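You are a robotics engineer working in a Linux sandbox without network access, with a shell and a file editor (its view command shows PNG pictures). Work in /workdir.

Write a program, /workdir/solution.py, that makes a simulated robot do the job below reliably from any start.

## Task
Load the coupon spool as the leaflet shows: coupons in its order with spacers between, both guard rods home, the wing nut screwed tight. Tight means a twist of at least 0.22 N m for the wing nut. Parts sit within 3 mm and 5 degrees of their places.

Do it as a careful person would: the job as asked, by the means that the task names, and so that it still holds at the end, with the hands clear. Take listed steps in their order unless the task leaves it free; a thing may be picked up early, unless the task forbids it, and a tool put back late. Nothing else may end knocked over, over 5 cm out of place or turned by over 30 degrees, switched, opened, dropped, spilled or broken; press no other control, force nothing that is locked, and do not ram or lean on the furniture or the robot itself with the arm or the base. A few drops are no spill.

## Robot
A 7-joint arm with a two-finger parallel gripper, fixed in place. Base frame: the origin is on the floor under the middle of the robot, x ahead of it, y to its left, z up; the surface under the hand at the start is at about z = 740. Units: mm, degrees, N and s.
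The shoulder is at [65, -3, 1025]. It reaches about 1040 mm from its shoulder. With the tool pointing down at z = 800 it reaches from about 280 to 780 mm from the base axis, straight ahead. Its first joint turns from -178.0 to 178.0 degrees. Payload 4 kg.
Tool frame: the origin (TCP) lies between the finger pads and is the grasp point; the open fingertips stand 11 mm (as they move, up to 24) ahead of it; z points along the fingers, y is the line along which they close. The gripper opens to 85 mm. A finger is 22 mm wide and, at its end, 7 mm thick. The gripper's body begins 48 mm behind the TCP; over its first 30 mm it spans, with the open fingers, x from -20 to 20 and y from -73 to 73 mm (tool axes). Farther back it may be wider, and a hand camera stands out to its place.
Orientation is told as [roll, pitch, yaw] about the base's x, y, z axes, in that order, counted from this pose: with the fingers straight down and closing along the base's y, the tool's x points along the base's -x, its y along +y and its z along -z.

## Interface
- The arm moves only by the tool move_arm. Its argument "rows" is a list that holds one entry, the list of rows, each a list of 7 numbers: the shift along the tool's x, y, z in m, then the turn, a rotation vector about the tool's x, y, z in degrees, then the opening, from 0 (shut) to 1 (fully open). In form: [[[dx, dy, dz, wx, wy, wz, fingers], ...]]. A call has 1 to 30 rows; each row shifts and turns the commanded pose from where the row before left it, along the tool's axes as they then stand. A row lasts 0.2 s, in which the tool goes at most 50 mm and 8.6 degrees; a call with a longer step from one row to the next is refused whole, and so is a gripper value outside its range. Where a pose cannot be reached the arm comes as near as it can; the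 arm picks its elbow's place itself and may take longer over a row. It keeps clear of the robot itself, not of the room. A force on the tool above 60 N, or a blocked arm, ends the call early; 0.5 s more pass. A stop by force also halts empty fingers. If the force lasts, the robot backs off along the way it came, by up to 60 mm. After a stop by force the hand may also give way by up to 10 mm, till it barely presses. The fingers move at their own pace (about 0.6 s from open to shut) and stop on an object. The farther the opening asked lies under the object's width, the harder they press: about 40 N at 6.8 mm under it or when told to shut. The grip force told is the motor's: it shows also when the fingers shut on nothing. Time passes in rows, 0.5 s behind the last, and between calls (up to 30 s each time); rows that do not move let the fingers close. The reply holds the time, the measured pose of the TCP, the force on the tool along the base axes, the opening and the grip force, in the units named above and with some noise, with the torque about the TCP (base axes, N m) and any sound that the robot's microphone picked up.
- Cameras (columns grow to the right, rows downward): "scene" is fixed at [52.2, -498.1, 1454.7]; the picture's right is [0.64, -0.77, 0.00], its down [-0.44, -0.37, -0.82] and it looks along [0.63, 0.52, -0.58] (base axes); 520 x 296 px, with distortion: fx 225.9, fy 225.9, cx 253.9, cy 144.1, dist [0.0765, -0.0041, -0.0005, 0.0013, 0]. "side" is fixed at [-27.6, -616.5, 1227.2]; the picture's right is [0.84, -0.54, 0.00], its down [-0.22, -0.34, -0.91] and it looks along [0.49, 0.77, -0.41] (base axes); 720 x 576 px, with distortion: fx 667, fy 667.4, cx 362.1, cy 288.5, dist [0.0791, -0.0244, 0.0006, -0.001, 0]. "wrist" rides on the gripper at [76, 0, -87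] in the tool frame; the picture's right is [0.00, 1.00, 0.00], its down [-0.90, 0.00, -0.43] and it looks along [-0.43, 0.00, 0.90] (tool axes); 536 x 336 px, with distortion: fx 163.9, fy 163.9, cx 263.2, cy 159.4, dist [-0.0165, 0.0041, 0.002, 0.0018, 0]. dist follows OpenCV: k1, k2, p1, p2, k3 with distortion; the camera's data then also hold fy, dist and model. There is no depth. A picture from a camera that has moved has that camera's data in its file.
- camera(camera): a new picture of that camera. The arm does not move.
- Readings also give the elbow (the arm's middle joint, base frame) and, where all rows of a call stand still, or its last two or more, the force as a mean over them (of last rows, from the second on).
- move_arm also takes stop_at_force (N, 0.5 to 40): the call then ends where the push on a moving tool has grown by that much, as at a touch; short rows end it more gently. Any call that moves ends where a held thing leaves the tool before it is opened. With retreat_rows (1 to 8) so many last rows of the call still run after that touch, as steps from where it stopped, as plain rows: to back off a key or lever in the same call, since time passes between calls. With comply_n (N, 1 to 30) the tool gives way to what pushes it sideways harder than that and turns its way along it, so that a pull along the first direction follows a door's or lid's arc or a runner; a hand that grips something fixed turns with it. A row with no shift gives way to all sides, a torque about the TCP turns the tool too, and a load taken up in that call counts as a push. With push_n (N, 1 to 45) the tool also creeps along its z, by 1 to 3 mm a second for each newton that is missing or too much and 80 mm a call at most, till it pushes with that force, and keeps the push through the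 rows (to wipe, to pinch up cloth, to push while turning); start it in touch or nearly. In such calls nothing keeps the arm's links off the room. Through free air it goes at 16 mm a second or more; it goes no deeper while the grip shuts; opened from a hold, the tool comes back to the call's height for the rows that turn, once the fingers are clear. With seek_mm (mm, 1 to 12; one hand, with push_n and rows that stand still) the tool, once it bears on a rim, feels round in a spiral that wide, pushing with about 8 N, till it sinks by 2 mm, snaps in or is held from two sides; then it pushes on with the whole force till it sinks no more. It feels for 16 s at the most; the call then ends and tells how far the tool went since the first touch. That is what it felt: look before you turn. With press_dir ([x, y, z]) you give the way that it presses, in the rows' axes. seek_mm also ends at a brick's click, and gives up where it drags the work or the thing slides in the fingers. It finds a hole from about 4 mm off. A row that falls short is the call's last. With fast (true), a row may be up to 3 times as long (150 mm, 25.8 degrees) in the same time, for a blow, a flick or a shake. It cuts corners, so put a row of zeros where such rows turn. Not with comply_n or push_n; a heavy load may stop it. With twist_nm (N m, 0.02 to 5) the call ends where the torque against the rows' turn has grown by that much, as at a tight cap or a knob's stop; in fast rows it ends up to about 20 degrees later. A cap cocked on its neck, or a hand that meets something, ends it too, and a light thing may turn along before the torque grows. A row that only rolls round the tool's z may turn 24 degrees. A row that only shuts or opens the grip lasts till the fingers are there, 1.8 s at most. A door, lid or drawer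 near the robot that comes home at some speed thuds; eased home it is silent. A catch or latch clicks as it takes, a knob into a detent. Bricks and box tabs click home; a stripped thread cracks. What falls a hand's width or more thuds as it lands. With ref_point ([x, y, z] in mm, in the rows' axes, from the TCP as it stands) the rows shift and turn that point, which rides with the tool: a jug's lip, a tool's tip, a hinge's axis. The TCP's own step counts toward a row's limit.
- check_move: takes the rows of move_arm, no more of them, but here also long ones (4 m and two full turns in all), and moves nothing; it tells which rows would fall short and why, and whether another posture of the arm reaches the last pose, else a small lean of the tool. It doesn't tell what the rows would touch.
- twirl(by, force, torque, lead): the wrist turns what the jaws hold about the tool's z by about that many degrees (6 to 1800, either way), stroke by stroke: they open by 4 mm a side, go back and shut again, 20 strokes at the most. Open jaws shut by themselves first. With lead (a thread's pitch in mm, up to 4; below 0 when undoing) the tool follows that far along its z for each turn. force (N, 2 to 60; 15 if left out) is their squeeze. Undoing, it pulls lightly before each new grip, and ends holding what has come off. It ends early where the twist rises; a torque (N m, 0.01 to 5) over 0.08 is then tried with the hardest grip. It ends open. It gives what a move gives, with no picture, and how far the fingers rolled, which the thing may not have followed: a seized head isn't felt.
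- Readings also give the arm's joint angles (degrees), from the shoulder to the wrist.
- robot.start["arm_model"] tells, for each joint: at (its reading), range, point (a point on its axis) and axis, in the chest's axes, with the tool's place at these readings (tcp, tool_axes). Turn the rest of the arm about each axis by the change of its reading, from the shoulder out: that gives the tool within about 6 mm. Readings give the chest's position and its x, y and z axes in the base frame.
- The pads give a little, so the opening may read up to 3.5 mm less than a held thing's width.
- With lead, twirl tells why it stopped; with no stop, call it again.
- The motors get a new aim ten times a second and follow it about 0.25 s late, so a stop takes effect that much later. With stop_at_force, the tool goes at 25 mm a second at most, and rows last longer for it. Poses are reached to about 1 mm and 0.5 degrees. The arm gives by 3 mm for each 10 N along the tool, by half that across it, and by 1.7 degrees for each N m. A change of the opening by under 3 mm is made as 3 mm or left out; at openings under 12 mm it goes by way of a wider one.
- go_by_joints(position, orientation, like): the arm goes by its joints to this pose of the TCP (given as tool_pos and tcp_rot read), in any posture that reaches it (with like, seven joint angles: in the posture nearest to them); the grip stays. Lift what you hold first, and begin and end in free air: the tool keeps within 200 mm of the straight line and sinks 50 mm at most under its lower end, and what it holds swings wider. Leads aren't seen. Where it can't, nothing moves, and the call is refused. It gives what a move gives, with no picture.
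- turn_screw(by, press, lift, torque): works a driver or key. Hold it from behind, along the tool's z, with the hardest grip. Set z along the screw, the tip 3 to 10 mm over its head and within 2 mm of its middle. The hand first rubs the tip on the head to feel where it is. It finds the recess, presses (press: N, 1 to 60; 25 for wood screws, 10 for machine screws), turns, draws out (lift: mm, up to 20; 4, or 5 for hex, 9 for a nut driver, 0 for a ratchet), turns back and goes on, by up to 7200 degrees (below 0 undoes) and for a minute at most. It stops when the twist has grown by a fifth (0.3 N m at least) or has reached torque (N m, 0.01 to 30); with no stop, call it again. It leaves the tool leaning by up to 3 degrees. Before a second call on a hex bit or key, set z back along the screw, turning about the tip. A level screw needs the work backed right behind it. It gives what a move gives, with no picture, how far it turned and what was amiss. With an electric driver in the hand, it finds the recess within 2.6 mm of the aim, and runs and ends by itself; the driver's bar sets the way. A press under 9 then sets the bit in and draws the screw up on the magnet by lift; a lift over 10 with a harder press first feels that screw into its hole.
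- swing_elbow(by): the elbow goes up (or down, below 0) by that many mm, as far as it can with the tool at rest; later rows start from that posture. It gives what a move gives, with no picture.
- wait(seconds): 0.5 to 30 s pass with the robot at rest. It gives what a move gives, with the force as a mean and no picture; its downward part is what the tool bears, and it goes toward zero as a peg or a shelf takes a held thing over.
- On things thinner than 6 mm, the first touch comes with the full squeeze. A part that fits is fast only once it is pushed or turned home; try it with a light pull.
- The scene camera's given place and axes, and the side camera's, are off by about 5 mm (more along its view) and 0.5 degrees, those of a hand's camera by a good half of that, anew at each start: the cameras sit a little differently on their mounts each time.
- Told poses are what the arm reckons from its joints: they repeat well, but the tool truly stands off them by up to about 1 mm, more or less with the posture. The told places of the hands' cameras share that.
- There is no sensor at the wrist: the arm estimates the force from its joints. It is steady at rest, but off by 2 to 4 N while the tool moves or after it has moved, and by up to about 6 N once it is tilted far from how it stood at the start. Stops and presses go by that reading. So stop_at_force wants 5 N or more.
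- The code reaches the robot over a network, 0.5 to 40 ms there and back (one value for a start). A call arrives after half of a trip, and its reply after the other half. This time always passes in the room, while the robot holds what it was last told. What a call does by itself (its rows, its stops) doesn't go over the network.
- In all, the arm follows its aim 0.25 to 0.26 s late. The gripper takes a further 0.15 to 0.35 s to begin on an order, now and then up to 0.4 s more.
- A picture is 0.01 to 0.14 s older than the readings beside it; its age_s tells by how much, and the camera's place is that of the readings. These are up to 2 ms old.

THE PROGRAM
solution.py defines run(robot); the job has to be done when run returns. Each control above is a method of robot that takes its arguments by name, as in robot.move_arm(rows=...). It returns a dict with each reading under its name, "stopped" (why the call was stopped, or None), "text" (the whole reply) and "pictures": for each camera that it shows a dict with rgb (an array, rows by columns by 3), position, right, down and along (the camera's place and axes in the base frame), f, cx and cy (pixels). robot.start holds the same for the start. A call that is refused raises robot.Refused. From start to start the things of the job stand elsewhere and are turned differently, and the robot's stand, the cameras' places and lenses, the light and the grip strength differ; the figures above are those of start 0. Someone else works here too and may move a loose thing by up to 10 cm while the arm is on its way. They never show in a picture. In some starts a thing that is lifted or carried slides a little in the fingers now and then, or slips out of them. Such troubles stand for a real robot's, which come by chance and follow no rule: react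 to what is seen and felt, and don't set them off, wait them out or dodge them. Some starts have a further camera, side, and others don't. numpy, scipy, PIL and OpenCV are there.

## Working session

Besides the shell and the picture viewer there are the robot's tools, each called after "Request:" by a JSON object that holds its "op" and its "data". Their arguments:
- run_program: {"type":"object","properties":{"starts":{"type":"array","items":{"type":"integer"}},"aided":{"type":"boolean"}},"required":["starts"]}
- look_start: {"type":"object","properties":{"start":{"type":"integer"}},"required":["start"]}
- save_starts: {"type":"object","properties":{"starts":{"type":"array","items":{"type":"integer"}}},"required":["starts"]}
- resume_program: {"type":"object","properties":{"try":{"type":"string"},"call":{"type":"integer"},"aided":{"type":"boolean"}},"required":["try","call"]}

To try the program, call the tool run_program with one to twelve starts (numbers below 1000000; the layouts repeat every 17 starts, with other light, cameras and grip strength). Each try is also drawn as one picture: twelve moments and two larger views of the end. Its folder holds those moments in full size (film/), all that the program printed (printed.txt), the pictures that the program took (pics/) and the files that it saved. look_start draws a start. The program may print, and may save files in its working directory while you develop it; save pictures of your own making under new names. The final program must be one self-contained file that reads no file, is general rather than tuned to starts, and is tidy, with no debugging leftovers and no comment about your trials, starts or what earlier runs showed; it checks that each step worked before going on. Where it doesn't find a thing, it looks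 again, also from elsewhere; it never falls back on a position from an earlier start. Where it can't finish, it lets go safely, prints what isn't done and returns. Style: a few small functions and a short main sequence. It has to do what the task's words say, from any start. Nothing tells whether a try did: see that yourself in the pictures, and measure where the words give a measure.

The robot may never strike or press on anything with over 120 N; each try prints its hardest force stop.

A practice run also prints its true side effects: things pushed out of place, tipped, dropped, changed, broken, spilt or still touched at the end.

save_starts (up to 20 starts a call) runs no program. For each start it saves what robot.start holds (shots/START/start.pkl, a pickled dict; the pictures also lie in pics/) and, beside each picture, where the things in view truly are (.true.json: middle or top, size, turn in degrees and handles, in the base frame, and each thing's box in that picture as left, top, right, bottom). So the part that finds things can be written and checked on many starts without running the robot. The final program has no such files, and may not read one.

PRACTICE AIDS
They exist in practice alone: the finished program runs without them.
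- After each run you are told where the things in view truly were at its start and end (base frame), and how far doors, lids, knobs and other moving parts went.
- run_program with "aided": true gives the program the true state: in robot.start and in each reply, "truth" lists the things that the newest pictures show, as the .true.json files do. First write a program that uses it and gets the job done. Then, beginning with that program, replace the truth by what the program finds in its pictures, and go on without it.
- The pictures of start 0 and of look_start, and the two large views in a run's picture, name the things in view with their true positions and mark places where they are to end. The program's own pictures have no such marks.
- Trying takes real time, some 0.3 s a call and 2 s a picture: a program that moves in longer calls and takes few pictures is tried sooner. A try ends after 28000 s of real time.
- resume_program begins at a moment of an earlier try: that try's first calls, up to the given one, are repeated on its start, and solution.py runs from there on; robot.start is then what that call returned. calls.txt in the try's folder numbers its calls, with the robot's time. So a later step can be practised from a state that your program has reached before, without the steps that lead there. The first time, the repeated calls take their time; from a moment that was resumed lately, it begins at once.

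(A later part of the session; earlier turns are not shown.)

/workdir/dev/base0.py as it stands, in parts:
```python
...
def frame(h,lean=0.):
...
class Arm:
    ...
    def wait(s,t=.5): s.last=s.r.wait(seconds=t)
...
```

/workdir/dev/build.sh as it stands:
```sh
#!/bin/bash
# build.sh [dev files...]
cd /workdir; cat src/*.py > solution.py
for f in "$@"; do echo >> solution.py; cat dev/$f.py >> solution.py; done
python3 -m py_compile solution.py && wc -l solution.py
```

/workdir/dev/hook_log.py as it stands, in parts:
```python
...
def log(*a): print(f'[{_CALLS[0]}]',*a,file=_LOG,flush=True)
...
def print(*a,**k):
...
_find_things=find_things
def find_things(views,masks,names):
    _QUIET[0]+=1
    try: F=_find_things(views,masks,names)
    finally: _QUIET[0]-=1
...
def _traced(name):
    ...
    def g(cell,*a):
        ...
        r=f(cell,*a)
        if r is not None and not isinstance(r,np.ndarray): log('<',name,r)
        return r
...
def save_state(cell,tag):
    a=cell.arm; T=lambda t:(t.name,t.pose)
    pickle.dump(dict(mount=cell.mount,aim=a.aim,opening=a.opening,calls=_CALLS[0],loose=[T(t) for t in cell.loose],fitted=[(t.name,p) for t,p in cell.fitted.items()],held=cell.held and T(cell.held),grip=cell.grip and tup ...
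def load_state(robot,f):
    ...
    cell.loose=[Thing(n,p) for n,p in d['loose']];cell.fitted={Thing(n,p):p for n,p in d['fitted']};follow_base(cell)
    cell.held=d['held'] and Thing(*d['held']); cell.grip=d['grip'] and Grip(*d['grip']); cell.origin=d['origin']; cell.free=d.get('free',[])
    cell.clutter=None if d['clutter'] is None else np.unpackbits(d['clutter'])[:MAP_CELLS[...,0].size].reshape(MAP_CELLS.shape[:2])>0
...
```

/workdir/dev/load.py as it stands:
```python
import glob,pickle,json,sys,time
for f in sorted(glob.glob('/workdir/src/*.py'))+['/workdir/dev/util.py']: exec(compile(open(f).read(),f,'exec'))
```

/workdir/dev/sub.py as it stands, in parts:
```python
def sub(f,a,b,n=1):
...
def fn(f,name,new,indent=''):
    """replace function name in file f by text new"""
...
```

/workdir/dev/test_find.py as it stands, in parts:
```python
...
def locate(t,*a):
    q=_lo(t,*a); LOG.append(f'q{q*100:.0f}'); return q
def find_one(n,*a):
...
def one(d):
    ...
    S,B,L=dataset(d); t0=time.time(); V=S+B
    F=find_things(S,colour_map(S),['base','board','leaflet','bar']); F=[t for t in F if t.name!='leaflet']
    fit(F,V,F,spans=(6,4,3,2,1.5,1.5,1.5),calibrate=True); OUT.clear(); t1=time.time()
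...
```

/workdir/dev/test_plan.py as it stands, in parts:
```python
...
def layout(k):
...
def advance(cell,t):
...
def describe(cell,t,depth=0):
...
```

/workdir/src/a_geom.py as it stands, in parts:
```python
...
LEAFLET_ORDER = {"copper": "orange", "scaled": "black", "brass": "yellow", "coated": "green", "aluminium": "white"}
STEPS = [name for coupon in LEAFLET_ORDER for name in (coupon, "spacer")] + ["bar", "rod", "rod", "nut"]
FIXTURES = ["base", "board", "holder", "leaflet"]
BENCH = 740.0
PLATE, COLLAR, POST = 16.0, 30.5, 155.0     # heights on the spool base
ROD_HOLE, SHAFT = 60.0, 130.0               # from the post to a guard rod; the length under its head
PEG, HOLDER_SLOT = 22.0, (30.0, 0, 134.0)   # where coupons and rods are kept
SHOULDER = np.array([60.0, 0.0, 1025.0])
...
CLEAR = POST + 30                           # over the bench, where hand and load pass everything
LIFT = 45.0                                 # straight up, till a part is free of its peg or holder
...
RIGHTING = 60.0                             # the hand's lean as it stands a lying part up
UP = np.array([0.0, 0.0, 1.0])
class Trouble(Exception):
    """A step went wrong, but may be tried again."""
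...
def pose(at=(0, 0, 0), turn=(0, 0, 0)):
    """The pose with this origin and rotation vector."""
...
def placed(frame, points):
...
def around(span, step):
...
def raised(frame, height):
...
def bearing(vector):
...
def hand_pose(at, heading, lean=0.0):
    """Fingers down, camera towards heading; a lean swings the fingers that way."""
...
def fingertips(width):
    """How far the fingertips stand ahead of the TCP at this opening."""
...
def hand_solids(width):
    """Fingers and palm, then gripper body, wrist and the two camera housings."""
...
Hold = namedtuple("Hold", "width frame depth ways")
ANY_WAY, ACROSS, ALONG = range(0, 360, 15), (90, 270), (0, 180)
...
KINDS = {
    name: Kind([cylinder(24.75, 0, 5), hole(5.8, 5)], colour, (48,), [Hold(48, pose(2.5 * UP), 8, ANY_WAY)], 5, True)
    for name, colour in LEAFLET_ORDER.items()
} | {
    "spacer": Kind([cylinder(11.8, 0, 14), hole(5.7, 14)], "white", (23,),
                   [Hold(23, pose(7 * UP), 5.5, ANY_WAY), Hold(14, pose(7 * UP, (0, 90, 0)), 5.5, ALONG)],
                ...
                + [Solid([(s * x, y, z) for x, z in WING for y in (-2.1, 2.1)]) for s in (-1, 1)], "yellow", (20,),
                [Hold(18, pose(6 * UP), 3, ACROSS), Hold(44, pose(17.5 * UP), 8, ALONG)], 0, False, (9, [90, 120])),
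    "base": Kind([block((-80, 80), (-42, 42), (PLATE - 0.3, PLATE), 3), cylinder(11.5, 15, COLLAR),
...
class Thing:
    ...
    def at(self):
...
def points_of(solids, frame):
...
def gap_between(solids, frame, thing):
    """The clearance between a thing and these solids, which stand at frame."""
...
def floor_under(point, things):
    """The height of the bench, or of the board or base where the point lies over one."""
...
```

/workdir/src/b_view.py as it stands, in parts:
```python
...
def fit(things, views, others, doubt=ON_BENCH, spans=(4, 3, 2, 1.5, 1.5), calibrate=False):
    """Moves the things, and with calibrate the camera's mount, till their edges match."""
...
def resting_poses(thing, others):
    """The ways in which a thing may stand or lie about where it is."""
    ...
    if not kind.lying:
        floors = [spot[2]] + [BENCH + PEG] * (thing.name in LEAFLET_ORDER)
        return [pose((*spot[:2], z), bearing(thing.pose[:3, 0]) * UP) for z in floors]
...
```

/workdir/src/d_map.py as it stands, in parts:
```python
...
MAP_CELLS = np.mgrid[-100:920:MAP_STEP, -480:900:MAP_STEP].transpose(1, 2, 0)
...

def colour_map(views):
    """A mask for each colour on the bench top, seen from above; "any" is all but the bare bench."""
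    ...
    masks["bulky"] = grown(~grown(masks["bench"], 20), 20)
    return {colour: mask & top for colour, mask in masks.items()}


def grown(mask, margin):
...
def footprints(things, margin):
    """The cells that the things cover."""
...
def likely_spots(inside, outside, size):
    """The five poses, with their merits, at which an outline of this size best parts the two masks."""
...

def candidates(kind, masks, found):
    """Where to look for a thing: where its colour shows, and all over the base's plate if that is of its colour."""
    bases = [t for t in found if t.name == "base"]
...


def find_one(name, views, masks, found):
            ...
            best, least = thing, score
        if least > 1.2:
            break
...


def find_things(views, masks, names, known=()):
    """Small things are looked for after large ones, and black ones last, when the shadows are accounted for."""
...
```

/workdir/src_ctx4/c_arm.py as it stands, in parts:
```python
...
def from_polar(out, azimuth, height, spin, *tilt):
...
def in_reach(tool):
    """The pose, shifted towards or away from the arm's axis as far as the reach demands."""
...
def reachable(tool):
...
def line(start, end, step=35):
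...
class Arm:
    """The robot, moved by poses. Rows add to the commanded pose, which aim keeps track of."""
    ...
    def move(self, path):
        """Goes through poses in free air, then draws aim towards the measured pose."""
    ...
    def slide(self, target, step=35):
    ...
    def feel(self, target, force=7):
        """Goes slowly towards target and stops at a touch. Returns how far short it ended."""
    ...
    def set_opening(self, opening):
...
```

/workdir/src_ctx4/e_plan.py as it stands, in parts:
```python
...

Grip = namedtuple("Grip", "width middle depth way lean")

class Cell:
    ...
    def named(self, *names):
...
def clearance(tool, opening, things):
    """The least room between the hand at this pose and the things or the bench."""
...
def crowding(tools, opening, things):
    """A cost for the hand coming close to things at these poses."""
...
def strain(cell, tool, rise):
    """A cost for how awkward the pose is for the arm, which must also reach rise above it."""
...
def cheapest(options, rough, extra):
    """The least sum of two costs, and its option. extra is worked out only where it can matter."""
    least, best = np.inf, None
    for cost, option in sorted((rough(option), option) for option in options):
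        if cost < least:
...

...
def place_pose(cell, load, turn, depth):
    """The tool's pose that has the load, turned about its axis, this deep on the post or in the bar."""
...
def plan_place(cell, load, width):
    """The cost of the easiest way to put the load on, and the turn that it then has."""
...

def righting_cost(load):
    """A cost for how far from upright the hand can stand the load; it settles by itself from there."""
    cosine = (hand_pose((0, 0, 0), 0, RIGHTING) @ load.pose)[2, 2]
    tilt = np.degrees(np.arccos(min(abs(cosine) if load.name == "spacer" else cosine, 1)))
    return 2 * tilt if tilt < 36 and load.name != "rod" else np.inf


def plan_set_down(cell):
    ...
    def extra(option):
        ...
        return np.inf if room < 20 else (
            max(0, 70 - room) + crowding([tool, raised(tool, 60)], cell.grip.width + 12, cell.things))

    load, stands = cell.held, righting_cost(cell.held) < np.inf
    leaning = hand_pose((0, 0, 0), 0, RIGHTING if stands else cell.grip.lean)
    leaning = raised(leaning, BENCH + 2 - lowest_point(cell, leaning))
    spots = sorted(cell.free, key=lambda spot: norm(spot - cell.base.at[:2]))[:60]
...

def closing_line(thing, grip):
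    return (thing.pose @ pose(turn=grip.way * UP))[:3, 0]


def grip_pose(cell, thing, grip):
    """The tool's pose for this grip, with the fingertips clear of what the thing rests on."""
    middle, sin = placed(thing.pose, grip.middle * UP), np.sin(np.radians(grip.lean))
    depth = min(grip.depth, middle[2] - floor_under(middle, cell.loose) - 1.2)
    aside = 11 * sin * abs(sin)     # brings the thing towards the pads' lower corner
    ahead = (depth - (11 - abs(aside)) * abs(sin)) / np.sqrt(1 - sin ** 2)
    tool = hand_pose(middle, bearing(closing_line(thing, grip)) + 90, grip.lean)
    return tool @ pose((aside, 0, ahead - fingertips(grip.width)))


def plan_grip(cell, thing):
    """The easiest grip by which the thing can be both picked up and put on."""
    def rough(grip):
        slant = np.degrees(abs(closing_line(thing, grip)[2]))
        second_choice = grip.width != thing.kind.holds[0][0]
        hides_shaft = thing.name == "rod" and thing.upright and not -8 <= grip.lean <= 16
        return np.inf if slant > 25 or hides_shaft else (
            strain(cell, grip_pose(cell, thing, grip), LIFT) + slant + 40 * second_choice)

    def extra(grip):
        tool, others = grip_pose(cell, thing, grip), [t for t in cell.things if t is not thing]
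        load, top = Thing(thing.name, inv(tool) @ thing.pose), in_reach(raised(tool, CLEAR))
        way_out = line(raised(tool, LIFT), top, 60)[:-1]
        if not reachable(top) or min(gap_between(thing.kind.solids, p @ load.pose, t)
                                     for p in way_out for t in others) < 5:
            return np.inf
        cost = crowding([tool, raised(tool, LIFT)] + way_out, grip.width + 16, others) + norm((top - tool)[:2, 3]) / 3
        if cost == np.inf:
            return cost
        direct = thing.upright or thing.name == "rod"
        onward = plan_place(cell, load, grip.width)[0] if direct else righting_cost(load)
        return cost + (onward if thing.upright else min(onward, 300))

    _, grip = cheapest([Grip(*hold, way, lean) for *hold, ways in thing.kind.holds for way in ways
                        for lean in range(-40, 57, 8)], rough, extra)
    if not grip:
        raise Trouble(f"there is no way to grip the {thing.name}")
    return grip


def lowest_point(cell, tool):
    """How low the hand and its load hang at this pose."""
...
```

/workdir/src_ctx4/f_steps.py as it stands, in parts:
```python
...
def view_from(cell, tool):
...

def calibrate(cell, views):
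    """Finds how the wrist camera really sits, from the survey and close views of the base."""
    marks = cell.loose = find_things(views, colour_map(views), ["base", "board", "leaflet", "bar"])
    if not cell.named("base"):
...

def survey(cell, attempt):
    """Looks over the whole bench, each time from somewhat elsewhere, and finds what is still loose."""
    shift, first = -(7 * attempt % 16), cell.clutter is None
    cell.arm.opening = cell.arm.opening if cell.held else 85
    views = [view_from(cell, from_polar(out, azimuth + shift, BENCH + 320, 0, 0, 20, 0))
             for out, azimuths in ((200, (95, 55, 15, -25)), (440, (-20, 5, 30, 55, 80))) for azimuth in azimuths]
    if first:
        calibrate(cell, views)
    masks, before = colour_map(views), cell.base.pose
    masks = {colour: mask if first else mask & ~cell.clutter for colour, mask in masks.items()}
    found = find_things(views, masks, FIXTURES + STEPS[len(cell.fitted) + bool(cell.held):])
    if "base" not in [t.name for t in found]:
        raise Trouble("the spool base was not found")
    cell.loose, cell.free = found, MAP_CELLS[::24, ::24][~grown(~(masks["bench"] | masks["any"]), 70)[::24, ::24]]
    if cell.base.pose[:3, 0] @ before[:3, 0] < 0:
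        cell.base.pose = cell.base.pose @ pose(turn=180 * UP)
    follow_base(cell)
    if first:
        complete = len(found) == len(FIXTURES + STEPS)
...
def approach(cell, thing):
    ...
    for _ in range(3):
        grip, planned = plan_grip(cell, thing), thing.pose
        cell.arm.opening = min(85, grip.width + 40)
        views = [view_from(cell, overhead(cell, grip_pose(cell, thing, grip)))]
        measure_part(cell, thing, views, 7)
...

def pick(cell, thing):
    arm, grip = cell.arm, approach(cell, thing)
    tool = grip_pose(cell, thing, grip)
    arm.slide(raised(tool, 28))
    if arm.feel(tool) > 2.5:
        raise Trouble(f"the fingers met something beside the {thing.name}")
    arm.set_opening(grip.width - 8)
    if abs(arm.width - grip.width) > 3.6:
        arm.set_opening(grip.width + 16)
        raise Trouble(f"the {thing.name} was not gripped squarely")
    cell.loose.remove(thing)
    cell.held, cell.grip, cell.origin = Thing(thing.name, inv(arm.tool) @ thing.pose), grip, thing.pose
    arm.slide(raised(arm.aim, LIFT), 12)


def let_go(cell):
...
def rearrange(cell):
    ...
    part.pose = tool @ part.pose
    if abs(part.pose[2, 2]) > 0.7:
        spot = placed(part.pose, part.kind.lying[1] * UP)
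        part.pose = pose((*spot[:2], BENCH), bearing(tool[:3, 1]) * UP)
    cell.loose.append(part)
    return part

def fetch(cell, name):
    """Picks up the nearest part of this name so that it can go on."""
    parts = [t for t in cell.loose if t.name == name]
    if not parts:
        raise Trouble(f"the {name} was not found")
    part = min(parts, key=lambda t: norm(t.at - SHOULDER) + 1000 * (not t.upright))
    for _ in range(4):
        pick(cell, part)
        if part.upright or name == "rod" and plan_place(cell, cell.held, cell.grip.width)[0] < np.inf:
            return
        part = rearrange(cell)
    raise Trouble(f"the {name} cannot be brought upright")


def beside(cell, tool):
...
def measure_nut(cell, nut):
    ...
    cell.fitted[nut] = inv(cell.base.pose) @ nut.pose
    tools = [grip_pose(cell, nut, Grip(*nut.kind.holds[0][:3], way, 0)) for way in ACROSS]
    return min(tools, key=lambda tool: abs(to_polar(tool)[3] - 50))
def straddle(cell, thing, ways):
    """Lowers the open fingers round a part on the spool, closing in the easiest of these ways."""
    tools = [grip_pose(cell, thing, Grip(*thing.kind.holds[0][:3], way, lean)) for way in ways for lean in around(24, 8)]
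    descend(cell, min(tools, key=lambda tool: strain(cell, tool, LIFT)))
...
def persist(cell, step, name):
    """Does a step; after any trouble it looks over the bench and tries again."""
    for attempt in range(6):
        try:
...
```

```bash
cd /workdir && cat > tmp/ed.py <<'E'
exec(open('dev/sub.py').read())
sub('b_view','''        floors = [spot[2]] + [BENCH + PEG] * (thing.name in LEAFLET_ORDER)''','''        floors = [spot[2]] + [BENCH + PEG] * (thing.name in LEAFLET_ORDER and BENCH < spot[2] < BENCH + PLATE - 1)''')
fn('d_map','candidates','''
def candidates(name, masks, found):
    """Where to look for a thing: where its colour shows, and all over the base's plate, which hides what is white."""
    kind, bases = KINDS[name], [t for t in found if t.name == "base"]
    taken = [t for t in found if t.at[2] < BENCH + PEG + 4 and not (kind.holds and t.name in ("board", "base"))]
    plate = footprints(bases, 8) & masks["white"]
    ground = masks["bench"] | masks["grey"] | plate if kind.holds else masks["bench"]
    yield from likely_spots(masks[kind.colour] & ~plate & ~footprints(taken, 8),
                            ~masks[kind.colour] if name in LEAFLET_ORDER else ground, kind.size)
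    for base, x, y in product(bases if kind.colour == "white" else [], around(72, 18), around(36, 18)):
        yield base.pose @ pose((x, y, 0)), 0.2
''')
sub('d_map','candidates(kind, masks, found):\n        thing','candidates(name, masks, found):\n        thing')
sub('d_map','if least > 1.2:','if least > 1.15:')

sub('e_plan','Grip = namedtuple("Grip", "width middle depth way lean")','''# A hold taken in one way and at one lean, with so much spare opening and the hand shifted aside along the pads.
Grip = namedtuple("Grip", "hold way lean spare aside", defaults=(0, 16, 0))''')
sub('e_plan','sorted((rough(option), option) for option in options):','sorted(((rough(option), option) for option in options), key=lambda pair: pair[0]):')
sub('e_plan','cell.grip.width + 12, cell.things','cell.grip.hold.width + 12, cell.things')
fn('e_plan','righting_cost','''
def righting_cost(load):
    """A cost for how far from upright the hand can stand the load; it settles by itself from there."""
    cosine = (hand_pose((0, 0, 0), 0, RIGHTING) @ load.pose)[2, 2]
    tilt = np.degrees(np.arccos(min(abs(cosine) if load.name == "spacer" else cosine, 1)))
    return 2 * tilt if tilt < 36 and load.name in ("spacer", "nut") else np.inf
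''')
fn('e_plan','closing_line','''
def closing_line(thing, grip):
    return (thing.pose @ grip.hold.frame @ pose(turn=grip.way * UP))[:3, 0]
''')
fn('e_plan','grip_pose','''
def grip_pose(cell, thing, grip):
    """The tool's pose for this grip, with the fingertips clear of what the thing rests on."""
    middle, sin = (thing.pose @ grip.hold.frame)[:3, 3], np.sin(np.radians(grip.lean))
    depth = min(grip.hold.depth, middle[2] - floor_under(middle, cell.loose) - 1.2)
    aside = 11 * sin * abs(sin) + grip.aside    # a lean brings the thing towards the pads' lower corner
    ahead = (depth - 11 * abs(sin) + aside * sin) / np.sqrt(1 - sin ** 2)
    tool = hand_pose(middle, bearing(closing_line(thing, grip)) + 90, grip.lean)
    return tool @ pose((aside, 0, ahead - fingertips(grip.hold.width)))


def sidestep(cell, thing):
    """The shortest shift that brings a thing out from under the parts on the spool."""
    roof = footprints(cell.fitted, 5)
    for far, way in product(range(0, 70, 7), ANY_WAY):
        shift = pose(far * pose(turn=way * UP)[:3, 0])
        if not (roof & footprints([Thing(thing.name, shift @ thing.pose)], 0)).any():
            return raised(shift, min(far, 4))
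    raise Trouble(f"the {thing.name} is caught under the spool")
''')
fn('e_plan','plan_grip','''
def plan_grip(cell, thing):
    """The easiest grip by which the thing can be picked up, and if possible put on as it is then held."""
    def rough(grip):
        slant = np.degrees(abs(closing_line(thing, grip)[2]))
        hides_shaft = thing.name == "rod" and thing.upright and not -8 <= grip.lean <= 16
        unusual = 40 * (grip.hold is not thing.kind.holds[0]) + 2 * (16 - grip.spare) + 4 * abs(grip.aside)
        return np.inf if slant > 25 or hides_shaft else (
            strain(cell, grip_pose(cell, thing, grip), LIFT) + slant + unusual)

    def extra(grip):
        tool, width = grip_pose(cell, thing, grip), grip.hold.width
        load, top = Thing(thing.name, inv(tool) @ thing.pose), in_reach(raised(shift @ tool, CLEAR))
        cost = crowding([raised(tool, 3), raised(tool, 16), raised(tool, 32)], width + grip.spare, others)
        if cost == np.inf or not reachable(top):
            return np.inf
        way_out = line(raised(shift @ tool, LIFT), top, 60)[:-1]
        if min(gap_between(thing.kind.solids, p @ load.pose, t) for p in way_out for t in others) < 5:
            return np.inf
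        cost += crowding(way_out, width + grip.spare, others) + norm((top - tool)[:2, 3]) / 3
        direct = thing.upright or thing.name == "rod"
        return cost + min(plan_place(cell, load, width)[0] if direct else righting_cost(load), 400)

    shift, others = sidestep(cell, thing), [t for t in cell.things if t is not thing]
    for spares, asides in (([16], [0]), ([16, 7], [0, -5, 5])):
        _, grip = cheapest([Grip(hold, *choice) for hold in thing.kind.holds
                            for choice in product(hold.ways, range(-40, 57, 8), spares, asides)], rough, extra)
        if grip:
            return grip
    raise Trouble(f"there is no way to grip the {thing.name}")
''')

s=open('src/f_steps.py').read()
s=s.replace('grip.width','grip.hold.width')
open('src/f_steps.py','w').write(s)
fn('f_steps','calibrate','''
def find_fixtures(cell, views, masks):
    """Finds base, board, holder and leaflet. The base's ends are alike, so it keeps the way it faced."""
    found = find_things(views, masks, FIXTURES)
    if not found or found[0].name != "base":
        raise Trouble("the spool base was not found")
    if cell.loose and found[0].pose[:3, 0] @ cell.base.pose[:3, 0] < 0:
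        found[0].pose = found[0].pose @ pose(turn=180 * UP)
    cell.loose = found
    follow_base(cell)


def calibrate(cell, views, close):
    """Finds how the wrist camera really sits, from the survey and close views of the base."""
    marks = cell.named("base", "board") + find_things(views, colour_map(views), ["bar"], cell.things)
    fit(marks, views + close, marks + cell.named("leaflet"), spans=(6, 4, 3, 2, 1.5, 1.5, 1.5), calibrate=True)
    find_fixtures(cell, views, colour_map(views))
''')
fn('f_steps','survey','''
def survey(cell, attempt):
    """Looks over the whole bench, each time from somewhat elsewhere, and finds what is still loose."""
    shift, first = -(7 * attempt % 16), cell.clutter is None
    cell.arm.opening = cell.arm.opening if cell.held else 85
    views = [view_from(cell, from_polar(out, azimuth + shift, BENCH + 320, 0, 0, 20, 0))
             for out, azimuths in ((200, (95, 55, 15, -25)), (440, (-20, 5, 30, 55, 80))) for azimuth in azimuths]
    find_fixtures(cell, views, colour_map(views, cell.clutter))
    close = [view_from(cell, overhead(cell, above(cell.base.at, CLEAR + 15, spin + shift))) for spin in (110, 0, -110)]
    if first:
        calibrate(cell, views, close)
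    masks = colour_map(views, cell.clutter)
    cell.loose += find_things(views + close, masks, STEPS[len(cell.fitted) + bool(cell.held):], cell.things)
    cell.free = MAP_CELLS[::24, ::24][~grown(~(masks["bench"] | masks["any"]), 70)[::24, ::24]]
    if first:
        complete = len(cell.loose) == len(FIXTURES + STEPS)
        cell.clutter = grown(masks["any"] & ~footprints(cell.loose, 30), 8) & complete
''')
sub('d_map','def colour_map(views):','def colour_map(views, clutter):')
sub('d_map','''    return {colour: mask & top for''','''    return {colour: mask & top & (clutter is None or ~clutter) for''')
sub('f_steps','colour_map(views)','colour_map(views, None)',2)
sub('f_steps','cell.arm.opening = grip.hold.width + 16','cell.arm.opening = grip.hold.width + grip.spare')
fn('f_steps','pick','''
def pick(cell, thing):
    arm, grip = cell.arm, approach(cell, thing)
    tool, width, shift = grip_pose(cell, thing, grip), grip.hold.width, sidestep(cell, thing)
    arm.slide(raised(tool, 28))
    if arm.feel(tool) > 2.5:
        raise Trouble(f"the fingers met something beside the {thing.name}")
    arm.set_opening(width - 8)
    if abs(arm.width - width) > 3.6:
        arm.set_opening(width + grip.spare)
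        raise Trouble(f"the {thing.name} was not gripped squarely")
    cell.loose.remove(thing)
    cell.held, cell.grip, cell.origin = Thing(thing.name, inv(arm.tool) @ thing.pose), grip, shift @ thing.pose
    arm.move(line(arm.aim, shift @ arm.aim, 8) + line(shift @ arm.aim, raised(shift @ arm.aim, LIFT), 12))
''')
sub('f_steps','''    if abs(part.pose[2, 2]) > 0.7:
        spot = placed(part.pose, part.kind.lying[1] * UP)
        part.pose = pose((*spot[:2], BENCH), bearing(tool[:3, 1]) * UP)
''','''    if abs(part.pose[2, 2]) > 0.7:
        part.pose = pose((*part.middle[:2], BENCH), bearing(part.pose[:3, 0]) * UP)
''')
fn('f_steps','fetch','''
def fetch(cell, name):
    """Picks up the part of this name that is nearest to the spool, so that it can go on."""
    parts = [t for t in cell.loose if t.name == name]
    if not parts:
        raise Trouble(f"the {name} was not found")
    part = min(parts, key=lambda t: norm(t.at - cell.base.at))
    for _ in range(4):
        pick(cell, part)
        if (part.upright or name == "rod") and plan_place(cell, cell.held, cell.grip.hold.width)[0] < np.inf:
            return
        part = rearrange(cell)
    raise Trouble(f"the {name} cannot be brought upright")
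''')
sub('f_steps','Grip(*nut.kind.holds[0][:3], way, 0)','Grip(nut.kind.holds[0], way)')
sub('f_steps','Grip(*thing.kind.holds[0][:3], way, lean)','Grip(thing.kind.holds[0], way, lean)')
sub('f_steps','for attempt in range(6):','for attempt in range(8):')
E
python3 tmp/ed.py; cat dev/test_plan2.py; cat dev/hook_truth.py | head -40
```

```text
exec(open('dev/test_plan.py').read().split("if __name__")[0])
def rnd(a):
    name,seed=a; rng=np.random.default_rng(seed); cell=layout(seed%17)
    for n in STEPS:
        c=[t for t in cell.loose if t.name==n]; t=min(c,key=lambda t:norm(t.at-SHOULDER))
        if n==name: break
        advance(cell,t)
    others=[o for o in cell.things if o is not t]
    while True:
        s=rng.uniform(); at=t.at*s+cell.base.at*(1-s)+rng.normal(size=3)*50; t.pose=pose((*at[:2],BENCH)); t.pose=resting_poses(t,others)[-1-rng.integers(24)]
        if min(gap_between(t.kind.solids,t.pose,o) for o in others)>15: break
    t0=time.time(); return f'{describe(cell,t)} {time.time()-t0:.0f}s'
with Pool(2) as p:
    for n in sys.argv[1:]: print(' | '.join(p.map(rnd,[(n,s) for s in range(17)])))
import pickle
def from_truth(tr):
    out=[]
    for t in tr:
        w=t['name'].split(); n=w[0] if w[-1]=='coupon' else w[-1]
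        if n not in KINDS: continue
        z=t['foot_top_z'][0]+(SHAFT if n=='rod' else 0)
        p=pose((*t['centre'][:2],z),t['yaw']*UP)
        if t['tilt']>45 and n=='nut': p=pose(t['centre'],t['yaw']*UP)@pose(turn=(90,0,0))@pose(-12*UP)
        if n=='leaflet':
            if p[:3,1]@p[:3,3]<0: p=p@pose(turn=180*UP)
            p=p@pose((0,-89,0))
        out.append(Thing(n,p))
    return out
```

```bash
cd /workdir && cat dev/test_plan.py
```

```text
import os; os.environ['OMP_NUM_THREADS']=os.environ['OPENBLAS_NUM_THREADS']='1'
exec(open('dev/load.py').read())
from multiprocessing import Pool
class R: start=dict(tool_pos=[300,300,1080],tcp_rot=[0,0,0],width=85)
def layout(k):
    cell=Cell(R); cell.loose=[Thing(*t) for t in pickle.load(open(f'/workdir/tmp/layout{k}.pkl','rb'))]; cell.free=pickle.load(open(f'/workdir/tmp/free{k}.pkl','rb')); return cell
def advance(cell,t):
    cell.loose.remove(t); cell.fitted[t]=seat(cell,t.name)[0]; follow_base(cell)
def describe(cell,t,depth=0):
    try: g=plan_grip(cell,t)
    except Trouble: return f'{t.name[:3]} FAIL@{t.at.round()}'
    tool=grip_pose(cell,t,g); load=Thing(t.name,inv(tool)@t.pose); 
    if not t.upright and not (t.name=='rod' and plan_place(cell,load,g.width)[0]<np.inf):
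        cell.loose.remove(t); cell.held,cell.grip,cell.origin=load,g,t.pose; cell.arm.opening=g.width-8
        try: b=plan_set_down(cell); r=f'{t.name[:3]} L{g.lean} s{to_polar(tool)[3]:.0f}/{to_polar(b)[3]:.0f} j{wrist_joints(b)[:2].round().astype(int)} t{righting_cost(load)/2:.0f}'
        except Trouble: r='NOROOM'; b=None
        cell.loose.append(t); cell.held=None
        if b is not None and righting_cost(load)==np.inf and depth<2: t.pose=b@load.pose; r+=' -> '+describe(cell,t,depth+1)
        return r
    c,turn=plan_place(cell,load,g.width)
    a,b=to_polar(tool),to_polar(place_pose(cell,load,turn,0))
    room=clearance(tool,g.width+16,[o for o in cell.things if o is not t]); pull=norm((in_reach(raised(tool,CLEAR))-tool)[:2,3])
    if g.lean==0 and abs(a[3])<50 and room>8 and abs(b[3])<50 and pull<1: return ''
    return f'{t.name[:3]} L{g.lean}/{b[5]:.0f} s{a[3]:.0f}/{b[3]:.0f}'+(f' room{room:.0f}' if room<8 else '')+(f' pull{pull:.0f}' if pull>1 else '')+(' W' if g.width==44 else '')
def one(k):
    cell=layout(k); out=[]; t0=time.time()
    for n in STEPS:
        c=[t for t in cell.loose if t.name==n]
        if not c: out.append(n+' MISSING'); break
        t=min(c,key=lambda t:norm(t.at-SHOULDER)); out.append(describe(cell,t)); advance(cell,t)
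    return f'{k}: '+' | '.join(filter(None,out))+f' {time.time()-t0:.0f}s'
if __name__=='__main__':
    with Pool(2) as p:
        for r in p.map(one,range(17)): print(r)
```

```bash
cd /workdir && sed -i 's/g\.width/g.hold.width/g; s/t:norm(t.at-SHOULDER)/t:norm(t.at-cell.base.at)/' dev/test_plan.py && python3 - <<'E'
exec(open('dev/sub.py').read())
sub('dev/test_plan.py',"if not t.upright and not (t.name=='rod' and plan_place(cell,load,g.hold.width)[0]<np.inf):","tag=('' if g.hold is t.kind.holds[0] else 'H')+('T' if g.spare<16 else '')+('A' if g.aside else '')\n    if not ((t.upright or t.name=='rod') and plan_place(cell,load,g.hold.width)[0]<np.inf):")
sub('dev/test_plan.py',"r=f'{t.name[:3]} L{g.lean} s","r=f'{t.name[:3]}{tag} L{g.lean} s")
sub('dev/test_plan.py',"return f'{t.name[:3]} L{g.lean}/","return f'{t.name[:3]}{tag} L{g.lean}/")
E
cat > dev/test_plan3.py <<'E'
exec(open('dev/test_plan.py').read().split("if __name__")[0])
def scene(name,seed):
    rng=np.random.default_rng(seed); cell=layout(seed%17)
    k=rng.choice([i for i,n in enumerate(STEPS) if n==name or name=='coupon' and n in LEAFLET_ORDER])
    for i,n in enumerate(STEPS):
        c=[t for t in cell.loose if t.name==n]; t=min(c,key=lambda t:norm(t.at-cell.base.at))
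        if i==k: break
        advance(cell,t)
    others=[o for o in cell.things if o is not t]
    while True:
        at=cell.base.at+rng.normal(size=3)*55; t.pose=pose((*at[:2],BENCH),rng.uniform(0,360)*UP)
        P=[p for p in resting_poses(t,others) if p[2,3]!=BENCH+PEG and (name!='rod' or 0<p[2,2]<.1)]
        t.pose=P[0] if name=='spacer' and rng.uniform()<.6 else P[rng.integers(len(P))]
        if min(gap_between(t.kind.solids,raised(t.pose,1),o) for o in others)>0.3: break
    return cell,t
def rnd(a):
    cell,t=scene(*a); q=placed(inv(cell.base.pose),t.middle).round().astype(int); L='' if t.upright else 'L'
    t0=time.time(); d=describe(cell,t); 
    import re; d=re.sub(r' [sjt]\S+| pull\d+| room\d+|@.*','',d)
    return f'{a[1]}@{q[0]},{q[1]}{L} {d} {time.time()-t0:.0f}s'
if __name__=='__main__':
  with Pool(2) as p:
    for n in sys.argv[1:]: print(n,' | '.join(p.map(rnd,[(n,s) for s in range(24)],1)),flush=True)
E
timeout 570 python3 dev/test_plan3.py coupon spacer
```

```text
multiprocessing.pool.RemoteTraceback: 
"""
Traceback (most recent call last):
  File "/workdir/dev/test_plan3.py", line 17, in rnd
    cell,t=scene(*a); q=placed(inv(cell.base.pose),t.middle).round().astype(int); L='' if t.upright else 'L'
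           ~~~~~^^^^
  File "/workdir/dev/test_plan3.py", line 12, in scene
    P=[p for p in resting_poses(t,others) if p[2,3]!=BENCH+PEG and (name!='rod' or 0<p[2,2]<.1)]
                  ~~~~~~~~~~~~~^^^^^^^^^^
  File "/workdir/src/b_view.py", line 161, in resting_poses
    floors = [spot[2]] + [BENCH + PEG] * (thing.name in LEAFLET_ORDER and BENCH < spot[2] < BENCH + PLATE - 1)
                         ~~~~~~~~~~~~~~^~~~~~~~~~~~~~~~~~~~~~~~~~~~~~~~~~~~~~~~~~~~~~~~~~~~~~~~~~~~~~~~~~~~~~~
TypeError: can't multiply sequence by non-int of type 'numpy.bool'
"""

The above exception was the direct cause of the following exception:

Traceback (most recent call last):
  File "/workdir/dev/test_plan3.py", line 23, in <module>
    for n in sys.argv[1:]: print(n,' | '.join(p.map(rnd,[(n,s) for s in range(24)],1)),flush=True)
                                              ~~~~~^^^^^^^^^^^^^^^^^^^^^^^^^^^^^^^^^^
TypeError: can't multiply sequence by non-int of type 'numpy.bool'
```

```bash
cd /workdir && python3 - <<'E'
exec(open('dev/sub.py').read())
sub('b_view','''        floors = [spot[2]] + [BENCH + PEG] * (thing.name in LEAFLET_ORDER and BENCH < spot[2] < BENCH + PLATE - 1)
        return [pose((*spot[:2], z), bearing(thing.pose[:3, 0]) * UP) for z in floors]''','''        flat = pose(spot, bearing(thing.pose[:3, 0]) * UP)
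        over_pegs = thing.name in LEAFLET_ORDER and BENCH < spot[2] < BENCH + PLATE - 1
        return [flat, raised(flat, BENCH + PEG - spot[2])] if over_pegs else [flat]''')
E
timeout 570 python3 dev/test_plan3.py coupon spacer 2>&1 | tail -5
```

```text
coupon 0@-73,13 alu L0/0 3s | 1@-41,26 bra L-16/-16 6s | 2@-22,-29 alu L-24/-24 8s | 3@-85,114  0s | 4@-72,-58 coa L0/-0 1s | 5@-30,-68 coa L0/-0 3s | 6@80,-151 bra L0/0 1s | 7@25,-49 alu L40/40 7s | 8@-50,-92  1s | 9@64,66 bra L0/-0 1s | 10@-55,-19 coa L0/0 3s | 11@-48,89  1s | 12@70,6 coa L8/8 2s | 13@-69,76  0s | 14@49,-89  1s | 15@9,-89  2s | 16@-42,52 bra FAIL 23s | 17@44,5 coa L-16/-16 7s | 18@7,-72 alu L-8/-8 4s | 19@47,36 bra L0/0 3s | 20@101,9 alu L8/8 4s | 21@38,123 sca L0/-0 1s | 22@21,-95  1s | 23@-110,64  1s
spacer 0@-34,-10L spaA L-24  74] 19s | 1@-41,26 spa L-16/-16 6s | 2@-28,37 spa L-16/-16 7s | 3@-85,114  0s | 4@-72,-58 spa L0/-0 3s | 5@-30,-68 spa L0/-0 2s | 6@80,-151 spa L0/0 1s | 7@-65,-34 spa L32/32 4s | 8@-50,-92  1s | 9@64,66L spaH L0 0 37] -> L-24  63] 8s | 10@-55,-19 spa L0/0 3s | 11@-48,89L spa L-24  73] 6s | 12@70,6 spa L8/8 2s | 13@58,82  0s | 14@49,-89  0s | 15@9,-89  0s | 16@-42,52 spa FAIL 21s | 17@46,-17 spa L16/16 6s | 18@7,-72 spa L0/-0 4s | 19@47,36L spa L-16  69] 6s | 20@101,9 spa L8/8 4s | 21@38,123L spa L-24  88] 6s | 22@21,-95L spa L0 74] 6s | 23@54,27 spa L0/0 4s
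```

```bash
cd /workdir && timeout 570 python3 dev/test_plan3.py bar rod nut 2>&1 | tail -5
```

```text
bar 0@-17,-31 barH L0/0 3s | 1@-48,-11 barH L0/-0 3s | 2@17,-25 barH L16/16 4s | 3@-37,-16 barH L0/0 3s | 4@49,-76  1s | 5@35,-78 bar L0/-0 1s | 6@-70,1 barH L0/0 1s | 7@60,6 barH L8/8 3s | 8@-71,-97 bar L0/-0 0s | 9@16,-43 barH L16/16 4s | 10@-33,-98 barH L0/0 1s | 11@-72,19  1s | 12@29,50 barHA L8/8 7s | 13@25,71  1s | 14@-69,17 bar L0/-0 1s | 15@-93,-16  1s | 16@54,87 bar L0/0 1s | 17@-24,59 barH L0/0 1s | 18@64,17 bar L0/-0 0s | 19@-33,48 barH L0/0 1s | 20@32,61 barH L0/0 1s | 21@-81,-28 barH L8/8 1s | 22@11,-101 barH L0/-0 1s | 23@9,-119 bar L0/0 0s
rod 0@-34,-10L rodH L-16  21] -> rod L-32/56 42s | 1@-41,26L rodH L-8 30] -> rod L-16/72 35s | 2@-22,-29L rod FAIL 20s | 3@-86,-71L rod L-24/64 12s | 4@29,18L rodH L-8  20] -> rod L-16/72 30s | 5@-30,-68L rod FAIL 0s | 6@78,26L rodH L0 0 33] -> rod L-32/56 32s | 7@-32,-21L rod FAIL 59s | 8@-50,-92L rodH L-24/64 15s | 9@-4,-34L rod FAIL 42s | 10@-77,-30L rodH L0 0 27] -> rod L-24/64 21s | 11@-48,89L rod L-32/56 21s | 12@-75,4L rodH L0 0 36] -> rod L-16/72 31s | 13@-142,-106L rod L-8 15] -> rod L-32/56 18s | 14@49,-89L rod L-24/64 11s | 15@9,-89L rodH L-16/72 22s | 16@-42,52L rod FAIL 48s | 17@28,21L rodH L0 0 40] -> rodH L-24/64 23s | 18@7,-72L rodH L-8/80 4s | 19@47,36L rodH L-16  19] -> rod L-16/72 34s | 20@101,9L rodH L-8  15] -> rod L-24/64 25s | 21@38,123L rod L-16/72 room-0 13s | 22@21,-95L rodH L-24/64 7s | 23@-110,64L rod L-24/64 7s
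nut 0@40,-66L nut FAIL 3s | 1@9,37L nutH L-24 67] 4s | 2@-64,-114L nutH L0 68] 2s | 3@-18,-179 nut L0/0 1s | 4@29,18L nut FAIL 4s | 5@35,-78L nutH L-24 67] 4s | 6@70,90L nut FAIL 2s | 7@-32,-21L nut FAIL 3s | 8@-71,-97L nutH L0 67] 2s | 9@-4,-34L nutH L-24  63] 3s | 10@28,38L nut FAIL 1s | 11@-30,-14L nut FAIL 6s | 12@6,109L nutH L0 0 32] -> nutH L-32 67] 3s | 13@196,-18 nut L0/-0 1s | 14@32,61L nut FAIL 5s | 15@-93,-16L nut FAIL 3s | 16@-44,-19 nutA L-32/-32 8s | 17@44,5L nut FAIL 5s | 18@-14,53L nut FAIL 4s | 19@96,70L nutH L-16 68] 2s | 20@32,61L nut FAIL 5s | 21@-91,43L nut FAIL 3s | 22@11,-101 nut L0/-0 1s | 23@32,8 nut FAIL 7s
```

```bash
cd /workdir && cat > dev/t4.py <<'E'
exec(open('dev/test_plan3.py').read().split("if __name__=='__main__':\n  with")[0])
for a in sys.argv[1:]:
    n,s=a.split(':'); cell,t=scene(n,int(s)); others=[o for o in cell.things if o is not t]
    print(a,t.at.round(),'axis',t.pose[:3,2].round(2),'out',norm((t.at-SHOULDER)[:2]).round(),[(o.name,round(gap_between(t.kind.solids,t.pose,o))) for o in others if gap_between(t.kind.solids,t.pose,o)<45 and o not in cell.fitted])
    try: print(sidestep(cell,t)[:3,3].round())
    except Trouble as e: print(e); continue
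    R=[]
    for h in t.kind.holds:
      for way,lean in product(h.ways,range(-40,57,8)):
        g=Grip(h,way,lean,7)
        if abs(closing_line(t,g)[2])>.43: continue
        tool=grip_pose(cell,t,g); st=strain(cell,tool,LIFT)
        if st==np.inf: continue
        gaps=[(round(min(gap_between(hand_solids(int(h.width+7)),raised(tool,z),o) for z in(3,16,32))),o.name) for o in others]
        R.append((min(gaps),h.width,way,lean,reachable(in_reach(raised(tool,CLEAR))),round(clearance(raised(tool,3),h.width+7,[]))))
    print(len(R),sorted(R)[::-1][:4])
E
python3 dev/t4.py nut:6 nut:0 nut:15 nut:21 nut:14 nut:18 coupon:16 rod:2 rod:7 rod:9
```

```text
nut:6 [504. 270. 749.] axis [0.97 0.26 0.  ] out 519.0 [('base', 25), ('board', 6)]
[0. 0. 0.]
7 [((-2, 'board'), 44, 180, 16, np.True_, 38), ((-2, 'board'), 44, 180, 8, np.True_, 41), ((-3, 'board'), 44, 180, 0, np.True_, 42), ((-3, 'board'), 44, 180, -8, np.True_, 41)]Traceback (most recent call last):
  File "/workdir/dev/t4.py", line 3, in <module>
    n,s=a.split(':'); cell,t=scene(n,int(s)); others=[o for o in cell.things if o is not t]
                             ~~~~~^^^^^^^^^^
  File "<string>", line 3, in scene
  File "<string>", line 6, in layout
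  File "/workdir/src/e_plan.py", line 12, in __init__
    self.arm, self.mount = Arm(robot), np.zeros(6)
                           ~~~^^^^^^^
  File "/workdir/src/c_arm.py", line 57, in __init__
    self.robot, self.reading = robot, robot.start
                                      ^^^^^^^^^^^
AttributeError: 'list' object has no attribute 'start'. Did you mean: 'sort'?
```

```bash
cd /workdir && sed -i 's/R=\[\]/RR=[]/; s/R\.append/RR.append/; s/len(R),sorted(R)\[::-1\]\[:4\]/len(RR),sorted(RR)[::-1][:3]/; s/reachable(in_reach(raised(tool,CLEAR)))/int(reachable(in_reach(raised(tool,CLEAR))))/' dev/t4.py; python3 dev/t4.py nut:0 nut:15 nut:21 nut:14 nut:18 nut:20 coupon:16 rod:2 rod:7 rod:9
```

```text
nut:0 [403.  72. 752.] axis [ 0.43  0.75 -0.5 ] out 351.0 [('base', 6)]
[0. 0. 0.]
15 [((-2, 'base'), 44, 0, -32, 1, 32), ((-2, 'base'), 44, 0, -40, 1, 18), ((-4, 'bar'), 44, 0, -24, 1, 35)]
nut:15 [395. 386. 749.] axis [-0.26 -0.97  0.  ] out 511.0 [('base', 3)]
[-7.  2.  4.]
13 [((-1, 'base'), 44, 180, -32, 1, 32), ((-7, 'bar'), 44, 180, -16, 1, 38), ((-14, 'bar'), 44, 180, -8, 1, 41)]
nut:21 [646. 451. 749.] axis [ 0. -1.  0.] out 740.0 [('base', 2)]
[0. 0. 0.]
12 [((-5, 'brass'), 44, 0, 56, 1, 16), ((-6, 'aluminium'), 44, 0, 48, 1, 23), ((-8, 'aluminium'), 44, 180, -40, 1, 18)]
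nut:14 [490. 412. 749.] axis [-0.26  0.97  0.  ] out 596.0 [('base', 5)]
[0. 0. 0.]
22 [((-13, 'brass'), 44, 180, -32, 0, 32), ((-13, 'brass'), 44, 0, 32, 0, 32), ((-15, 'aluminium'), 44, 180, -24, 1, 35)]
nut:18 [520. 356. 749.] axis [-0.26 -0.97  0.  ] out 581.0 [('base', 2)]
[0. 0. 0.]
20 [((-7, 'bar'), 44, 180, -40, 1, 18), ((-7, 'bar'), 44, 0, 40, 1, 28), ((-10, 'bar'), 44, 180, -32, 1, 32)]
nut:20 [385. 501. 749.] axis [ 0.26 -0.97  0.  ] out 597.0 [('base', 5)]
[0. 0. 0.]
22 [((-3, 'base'), 44, 180, 32, 0, 32), ((-3, 'base'), 44, 0, -24, 1, 35), ((-3, 'base'), 44, 0, -32, 0, 32)]
coupon:16 [482. 579. 740.] axis [0. 0. 1.] out 717.0 [('base', 11), ('leaflet', 30)]
[0. 0. 0.]
109 [((0, 'base'), 48, 315, -8, 1, 41), ((0, 'base'), 48, 135, 8, 1, 41), ((-2, 'base'), 48, 255, -8, 1, 41)]
rod:2 [597.  -3. 764.] axis [ 1.   -0.    0.03] out 537.0 [('base', 0)]
[-5. -5.  4.]
99 [((0, 'bar'), 7.5, 165, 8, 1, 55), ((-1, 'bar'), 7.5, 180, 8, 1, 55), ((-2, 'bar'), 7.5, 195, 8, 1, 55)]
rod:7 [411. 585. 764.] axis [-0.87  0.5   0.03] out 683.0 [('base', 0)]
[ 48. -28.   4.]
271 [((16, 'aluminium'), 7.5, 15, -8, 1, 55), ((15, 'aluminium'), 7.5, 345, -8, 1, 55), ((15, 'aluminium'), 7.5, 0, -8, 1, 55)]
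rod:9 [523. 442. 764.] axis [-0.97 -0.26  0.03] out 640.0 [('base', 0), ('leaflet', 42)]
[ 0. 49.  4.]
201 [((-3, 'bar'), 16, 345, 48, 1, 38), ((-4, 'bar'), 16, 15, 48, 1, 38), ((-4, 'bar'), 16, 0, 48, 1, 38)]
```

```bash
cd /workdir && python3 - <<'E'
exec(open('dev/sub.py').read())
sub('dev/test_plan3.py',"for o in others)>0.3: break","for o in others)>0.3 and all(floor_under(p,others)<p[2]+2 for p in points_of(t.kind.solids,t.pose)[::5]): break")
sub('a_geom','''[Hold(18, pose(6 * UP), 3, ACROSS), Hold(44, pose(17.5 * UP), 8, ALONG)], 0, False, (9, [90, 120])),''','''[Hold(18, pose(6 * UP), 3, ACROSS), Hold(44, pose(17.5 * UP), 8, ALONG),
                 Hold(16, pose(8 * UP, (0, 90, 0)), 7, ALONG)], 0, False, (9.5, [90, 120])),''')
sub('e_plan','slant > 25 or','slant > 31 or')
fn('e_plan','plan_place','''
def plan_place(cell, load, grip):
    """The cost of the easiest way to put the load on, and the turn that it then has."""
    if load.name == "rod" and grip.hold is not load.kind.holds[0]:
        return np.inf, None
    depth = SHAFT - 14 if load.name == "rod" else 11
    return cheapest(ALONG if load.name == "bar" else ANY_WAY,
                    lambda turn: strain(cell, place_pose(cell, load, turn, depth), depth + 25),
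                    lambda turn: crowding([place_pose(cell, load, turn, depth)], grip.hold.width + 10,
                                          cell.named("base", "holder", "leaflet") + list(cell.fitted)[-3:]))
''')
sub('e_plan','plan_place(cell, load, width)','plan_place(cell, load, grip)')
sub('f_steps','plan_place(cell, cell.held, cell.grip.hold.width)','plan_place(cell, cell.held, cell.grip)',2)
sub('dev/test_plan.py','load,g.hold.width)','load,g)',3)
E
timeout 570 python3 dev/test_plan3.py nut rod 2>&1 | tail -5
```

```text
/workdir/src/e_plan.py:103: RuntimeWarning: invalid value encountered in arccos
  tilt = np.degrees(np.arccos(min(abs(cosine) if load.name == "spacer" else cosine, 1)))
/workdir/src/e_plan.py:103: RuntimeWarning: invalid value encountered in arccos
  tilt = np.degrees(np.arccos(min(abs(cosine) if load.name == "spacer" else cosine, 1)))
nut 0@46,-65 nut FAIL 6s | 1@9,37L nutH L-24 67] 5s | 2@-64,-114L nutH L0 68] 4s | 3@-18,-179 nut L0/0 1s | 4@29,18L nut FAIL 9s | 5@35,-78L nutH L-24 67] 6s | 6@70,90L nutH L0 0 32] -> nutH L-16 80] 7s | 7@-32,-21L nut FAIL 7s | 8@-71,-97L nutH L0 67] 3s | 9@-4,-34L nutH L-24  63] 3s | 10@28,38L nutHA L-24  45] -> nutH L-24 73] 14s | 11@-30,-14L nut FAIL 9s | 12@6,109L nutH L0 0 32] -> nutH L-32 67] 6s | 13@196,-18 nut L0/-0 1s | 14@-151,29L nutH L8 3 16] -> nutH L-32 67] 5s | 15@10,-90L nutH L-16  14] -> nutH L-24 67] 6s | 16@-44,-19 nutA L-32/-32 9s | 17@44,5L nut FAIL 8s | 18@-51,156L nutH L0 0 41] -> nutH L0 0 41] -> nutH L0 0 41] 9s | 19@96,70L nutH L-16 68] 3s | 20@-54,-17L nut FAIL 11s | 21@-29,-86L nutH L-32  68] 3s | 22@11,-101 nut L0/-0 1s | 23@32,8 nut FAIL 8s
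```

```bash
cd /workdir && python3 - <<'E'
exec(open('dev/sub.py').read())
sub('e_plan','min(abs(cosine) if load.name == "spacer" else cosine, 1)','np.clip(abs(cosine) if load.name == "spacer" else cosine, -1, 1)')
sub('e_plan','''    leaning = hand_pose((0, 0, 0), 0, RIGHTING if stands else cell.grip.lean)
''','''    leans = [RIGHTING] if stands else sorted(range(-32, 57, 8), key=abs)
    leaning = min((hand_pose((0, 0, 0), 0, lean) for lean in leans),
                  key=lambda tool: round(abs((tool @ load.pose)[2, 2] - (not load.kind.lying)), 1))
''')
sub('dev/hook_log.py',"grip=cell.grip and tuple(cell.grip)","grip=cell.held and ([h is cell.grip.hold for h in cell.held.kind.holds].index(True),*cell.grip[1:])")
sub('dev/hook_log.py',"cell.grip=d['grip'] and Grip(*d['grip'])","cell.grip=d['grip'] and Grip(cell.held.kind.holds[d['grip'][0]],*d['grip'][1:])")
sub('dev/hook_log.py',"log('<',name,r)","log('<',name,(r.hold.width,r.hold.frame[:3,3],*r[1:]) if isinstance(r,Grip) else r)")
sub('dev/hook_log.py',"def find_things(views,masks,names):","def find_things(views,masks,names,known=()):")
sub('dev/hook_log.py',"_find_things(views,masks,names)","_find_things(views,masks,names,known)")
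E
cat > dev/hook_drop.py <<'E'
# stages a drop near the spool in some carries (test of recovery only)
import random
DROP={'dist':0,'rng':None}
HAZARD=globals().get('HAZARD',{})
_fp=fit_part
def fit_part(cell,name,again):
    if DROP['rng'] is None: DROP['rng']=random.Random(str(cell.arm.robot.start['tool_pos'])+str(cell.mount)+str(globals().get('SEED',0)))
    if not again:
        R=DROP['rng']; DROP['dist']=R.uniform(15,140) if R.random()<HAZARD.get(name,1 if name in('bar','rod','nut') else .3) else 0
    r=_fp(cell,name,again)
    log('DONE',name,'again' if again else ''); return r
_follow=Arm.follow
def follow(self,path,**o):
    cell=_CELL[0]
    if cell and cell.held and DROP['dist'] and len(path)>1 and self.opening<cell.grip.hold.width:
        near=[k for k,p in enumerate(path) if norm(((p@cell.held.pose)[:3,3]-cell.base.at)[:2])<DROP['dist'] and p[2,3]>BENCH+140]
        if near:
            k=near[0]; DROP['dist']=0; w=cell.grip.hold.width+8
            if k>28: _follow(self,path[:k-5],**o); path=path[k-5:]; k=5
            rows,passed=self.rows(path[:k+1])
            for r in rows[0][max(0,k-1):]: r[6]=w/85
            self.reading,self.aim=self.robot.move_arm(rows=rows,**o),passed[-1]
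            self.opening=w; self.reading=self.robot.wait(seconds=1)
            log('PRINT DROP',cell.held.name,'at',self.tool[:3,3].round(),'from base',(self.tool[:2,3]-cell.base.at[:2]).round()); cell.held=None
            raise Trouble('staged')
    return _follow(self,path,**o)
Arm.follow=follow
E
sed -i 's/colour_map(S)/colour_map(S,None)/g; s/_lo(t,\*a)/_lo(t,*a)/' dev/test_find.py; timeout 560 python3 dev/test_find.py 2>&1 | cut -c1-260; dev/build.sh hook_log hook_drop
```

```text
24 hol 61,q85 e2/0 | lea 50,q90 e? | nut 82,q78 e2/1 5+8s 
25 hol 64,q63 e1/0 | lea 43,q74 e? | nut 71,q52 e13/33 6+8s 
26 hol 64,q86 e1/1 | lea 39,q89 e3/0 | nut 74,q87 e1/-1 5+8s 
27 hol 65,q64 e1/0 | lea 41,q62,39,q46,37,q39,37,q51,36,q30 e2/0 | nut 84,q70 e1/3 6+9s 
28 hol 83,q80 e0/-0 | lea 36,q58,35,q35,34,q61,34,q45,33,q47 e9/0 | nut 84,q79 e0/1 6+9s 
29 hol 68,q81 e0/0 | lea 40,q90 e4/0 | nut 86,q70 e0/-0 6+8s 
30 hol 59,q76 e2/1 | lea 44,q62,43,q38,41,q36,40,q40,39,q32 e4/0 | nut 71,q78 e2/0 6+8s 
31 hol 64,q82 e1/0 | lea 43,q68,40,q60,39,q57,37,q48,37,q51 e? | nut 74,q49 e23/21! 6+8s 
32 hol 62,q76 e1/-0 | lea 35,q55,34,q74,34,q46,33,q62,33,q47 e3/-1 | nut 77,q88 e2/-1 | rod q89 e3 6+8s 
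33 hol 68,q79 e0/0 | lea 42,q84 e3/-0 | nut 79,q79 e0/1 5+8s 
34 hol 89,q80 e1/1 | lea 49,q55,46,q46,45,q40,44,q40,43,q34 e3/1 | nut 76,q76 e1/0 6+8s 
18 hol 61,q86 e? | lea 46,q79 e? | nut 75,q89 e0/-0 5+8s 
19 hol 88,q74 e2/0 | lea 46,q81 e? | nut 71,q75 e2/2 5+8s 
20 hol 72,q75 e1/-0 | lea 48,q77 e? | nut 86,q75 e1/-1 5+8s 
21 hol 65,q77 e? | lea 50,q92 e? | nut 92,q70 e1/-1 6+8s 
22 hol 56,q86 e? | lea 43,q94 e? | nut 86,q74 e0/1 5+8s 
23 hol 68,q64 e? | lea 50,q48,47,q51,46,q52,44,q40,44,q47 e1/1 | nut 83,q72 e1/-0 6+10s 
1396 solution.py
```

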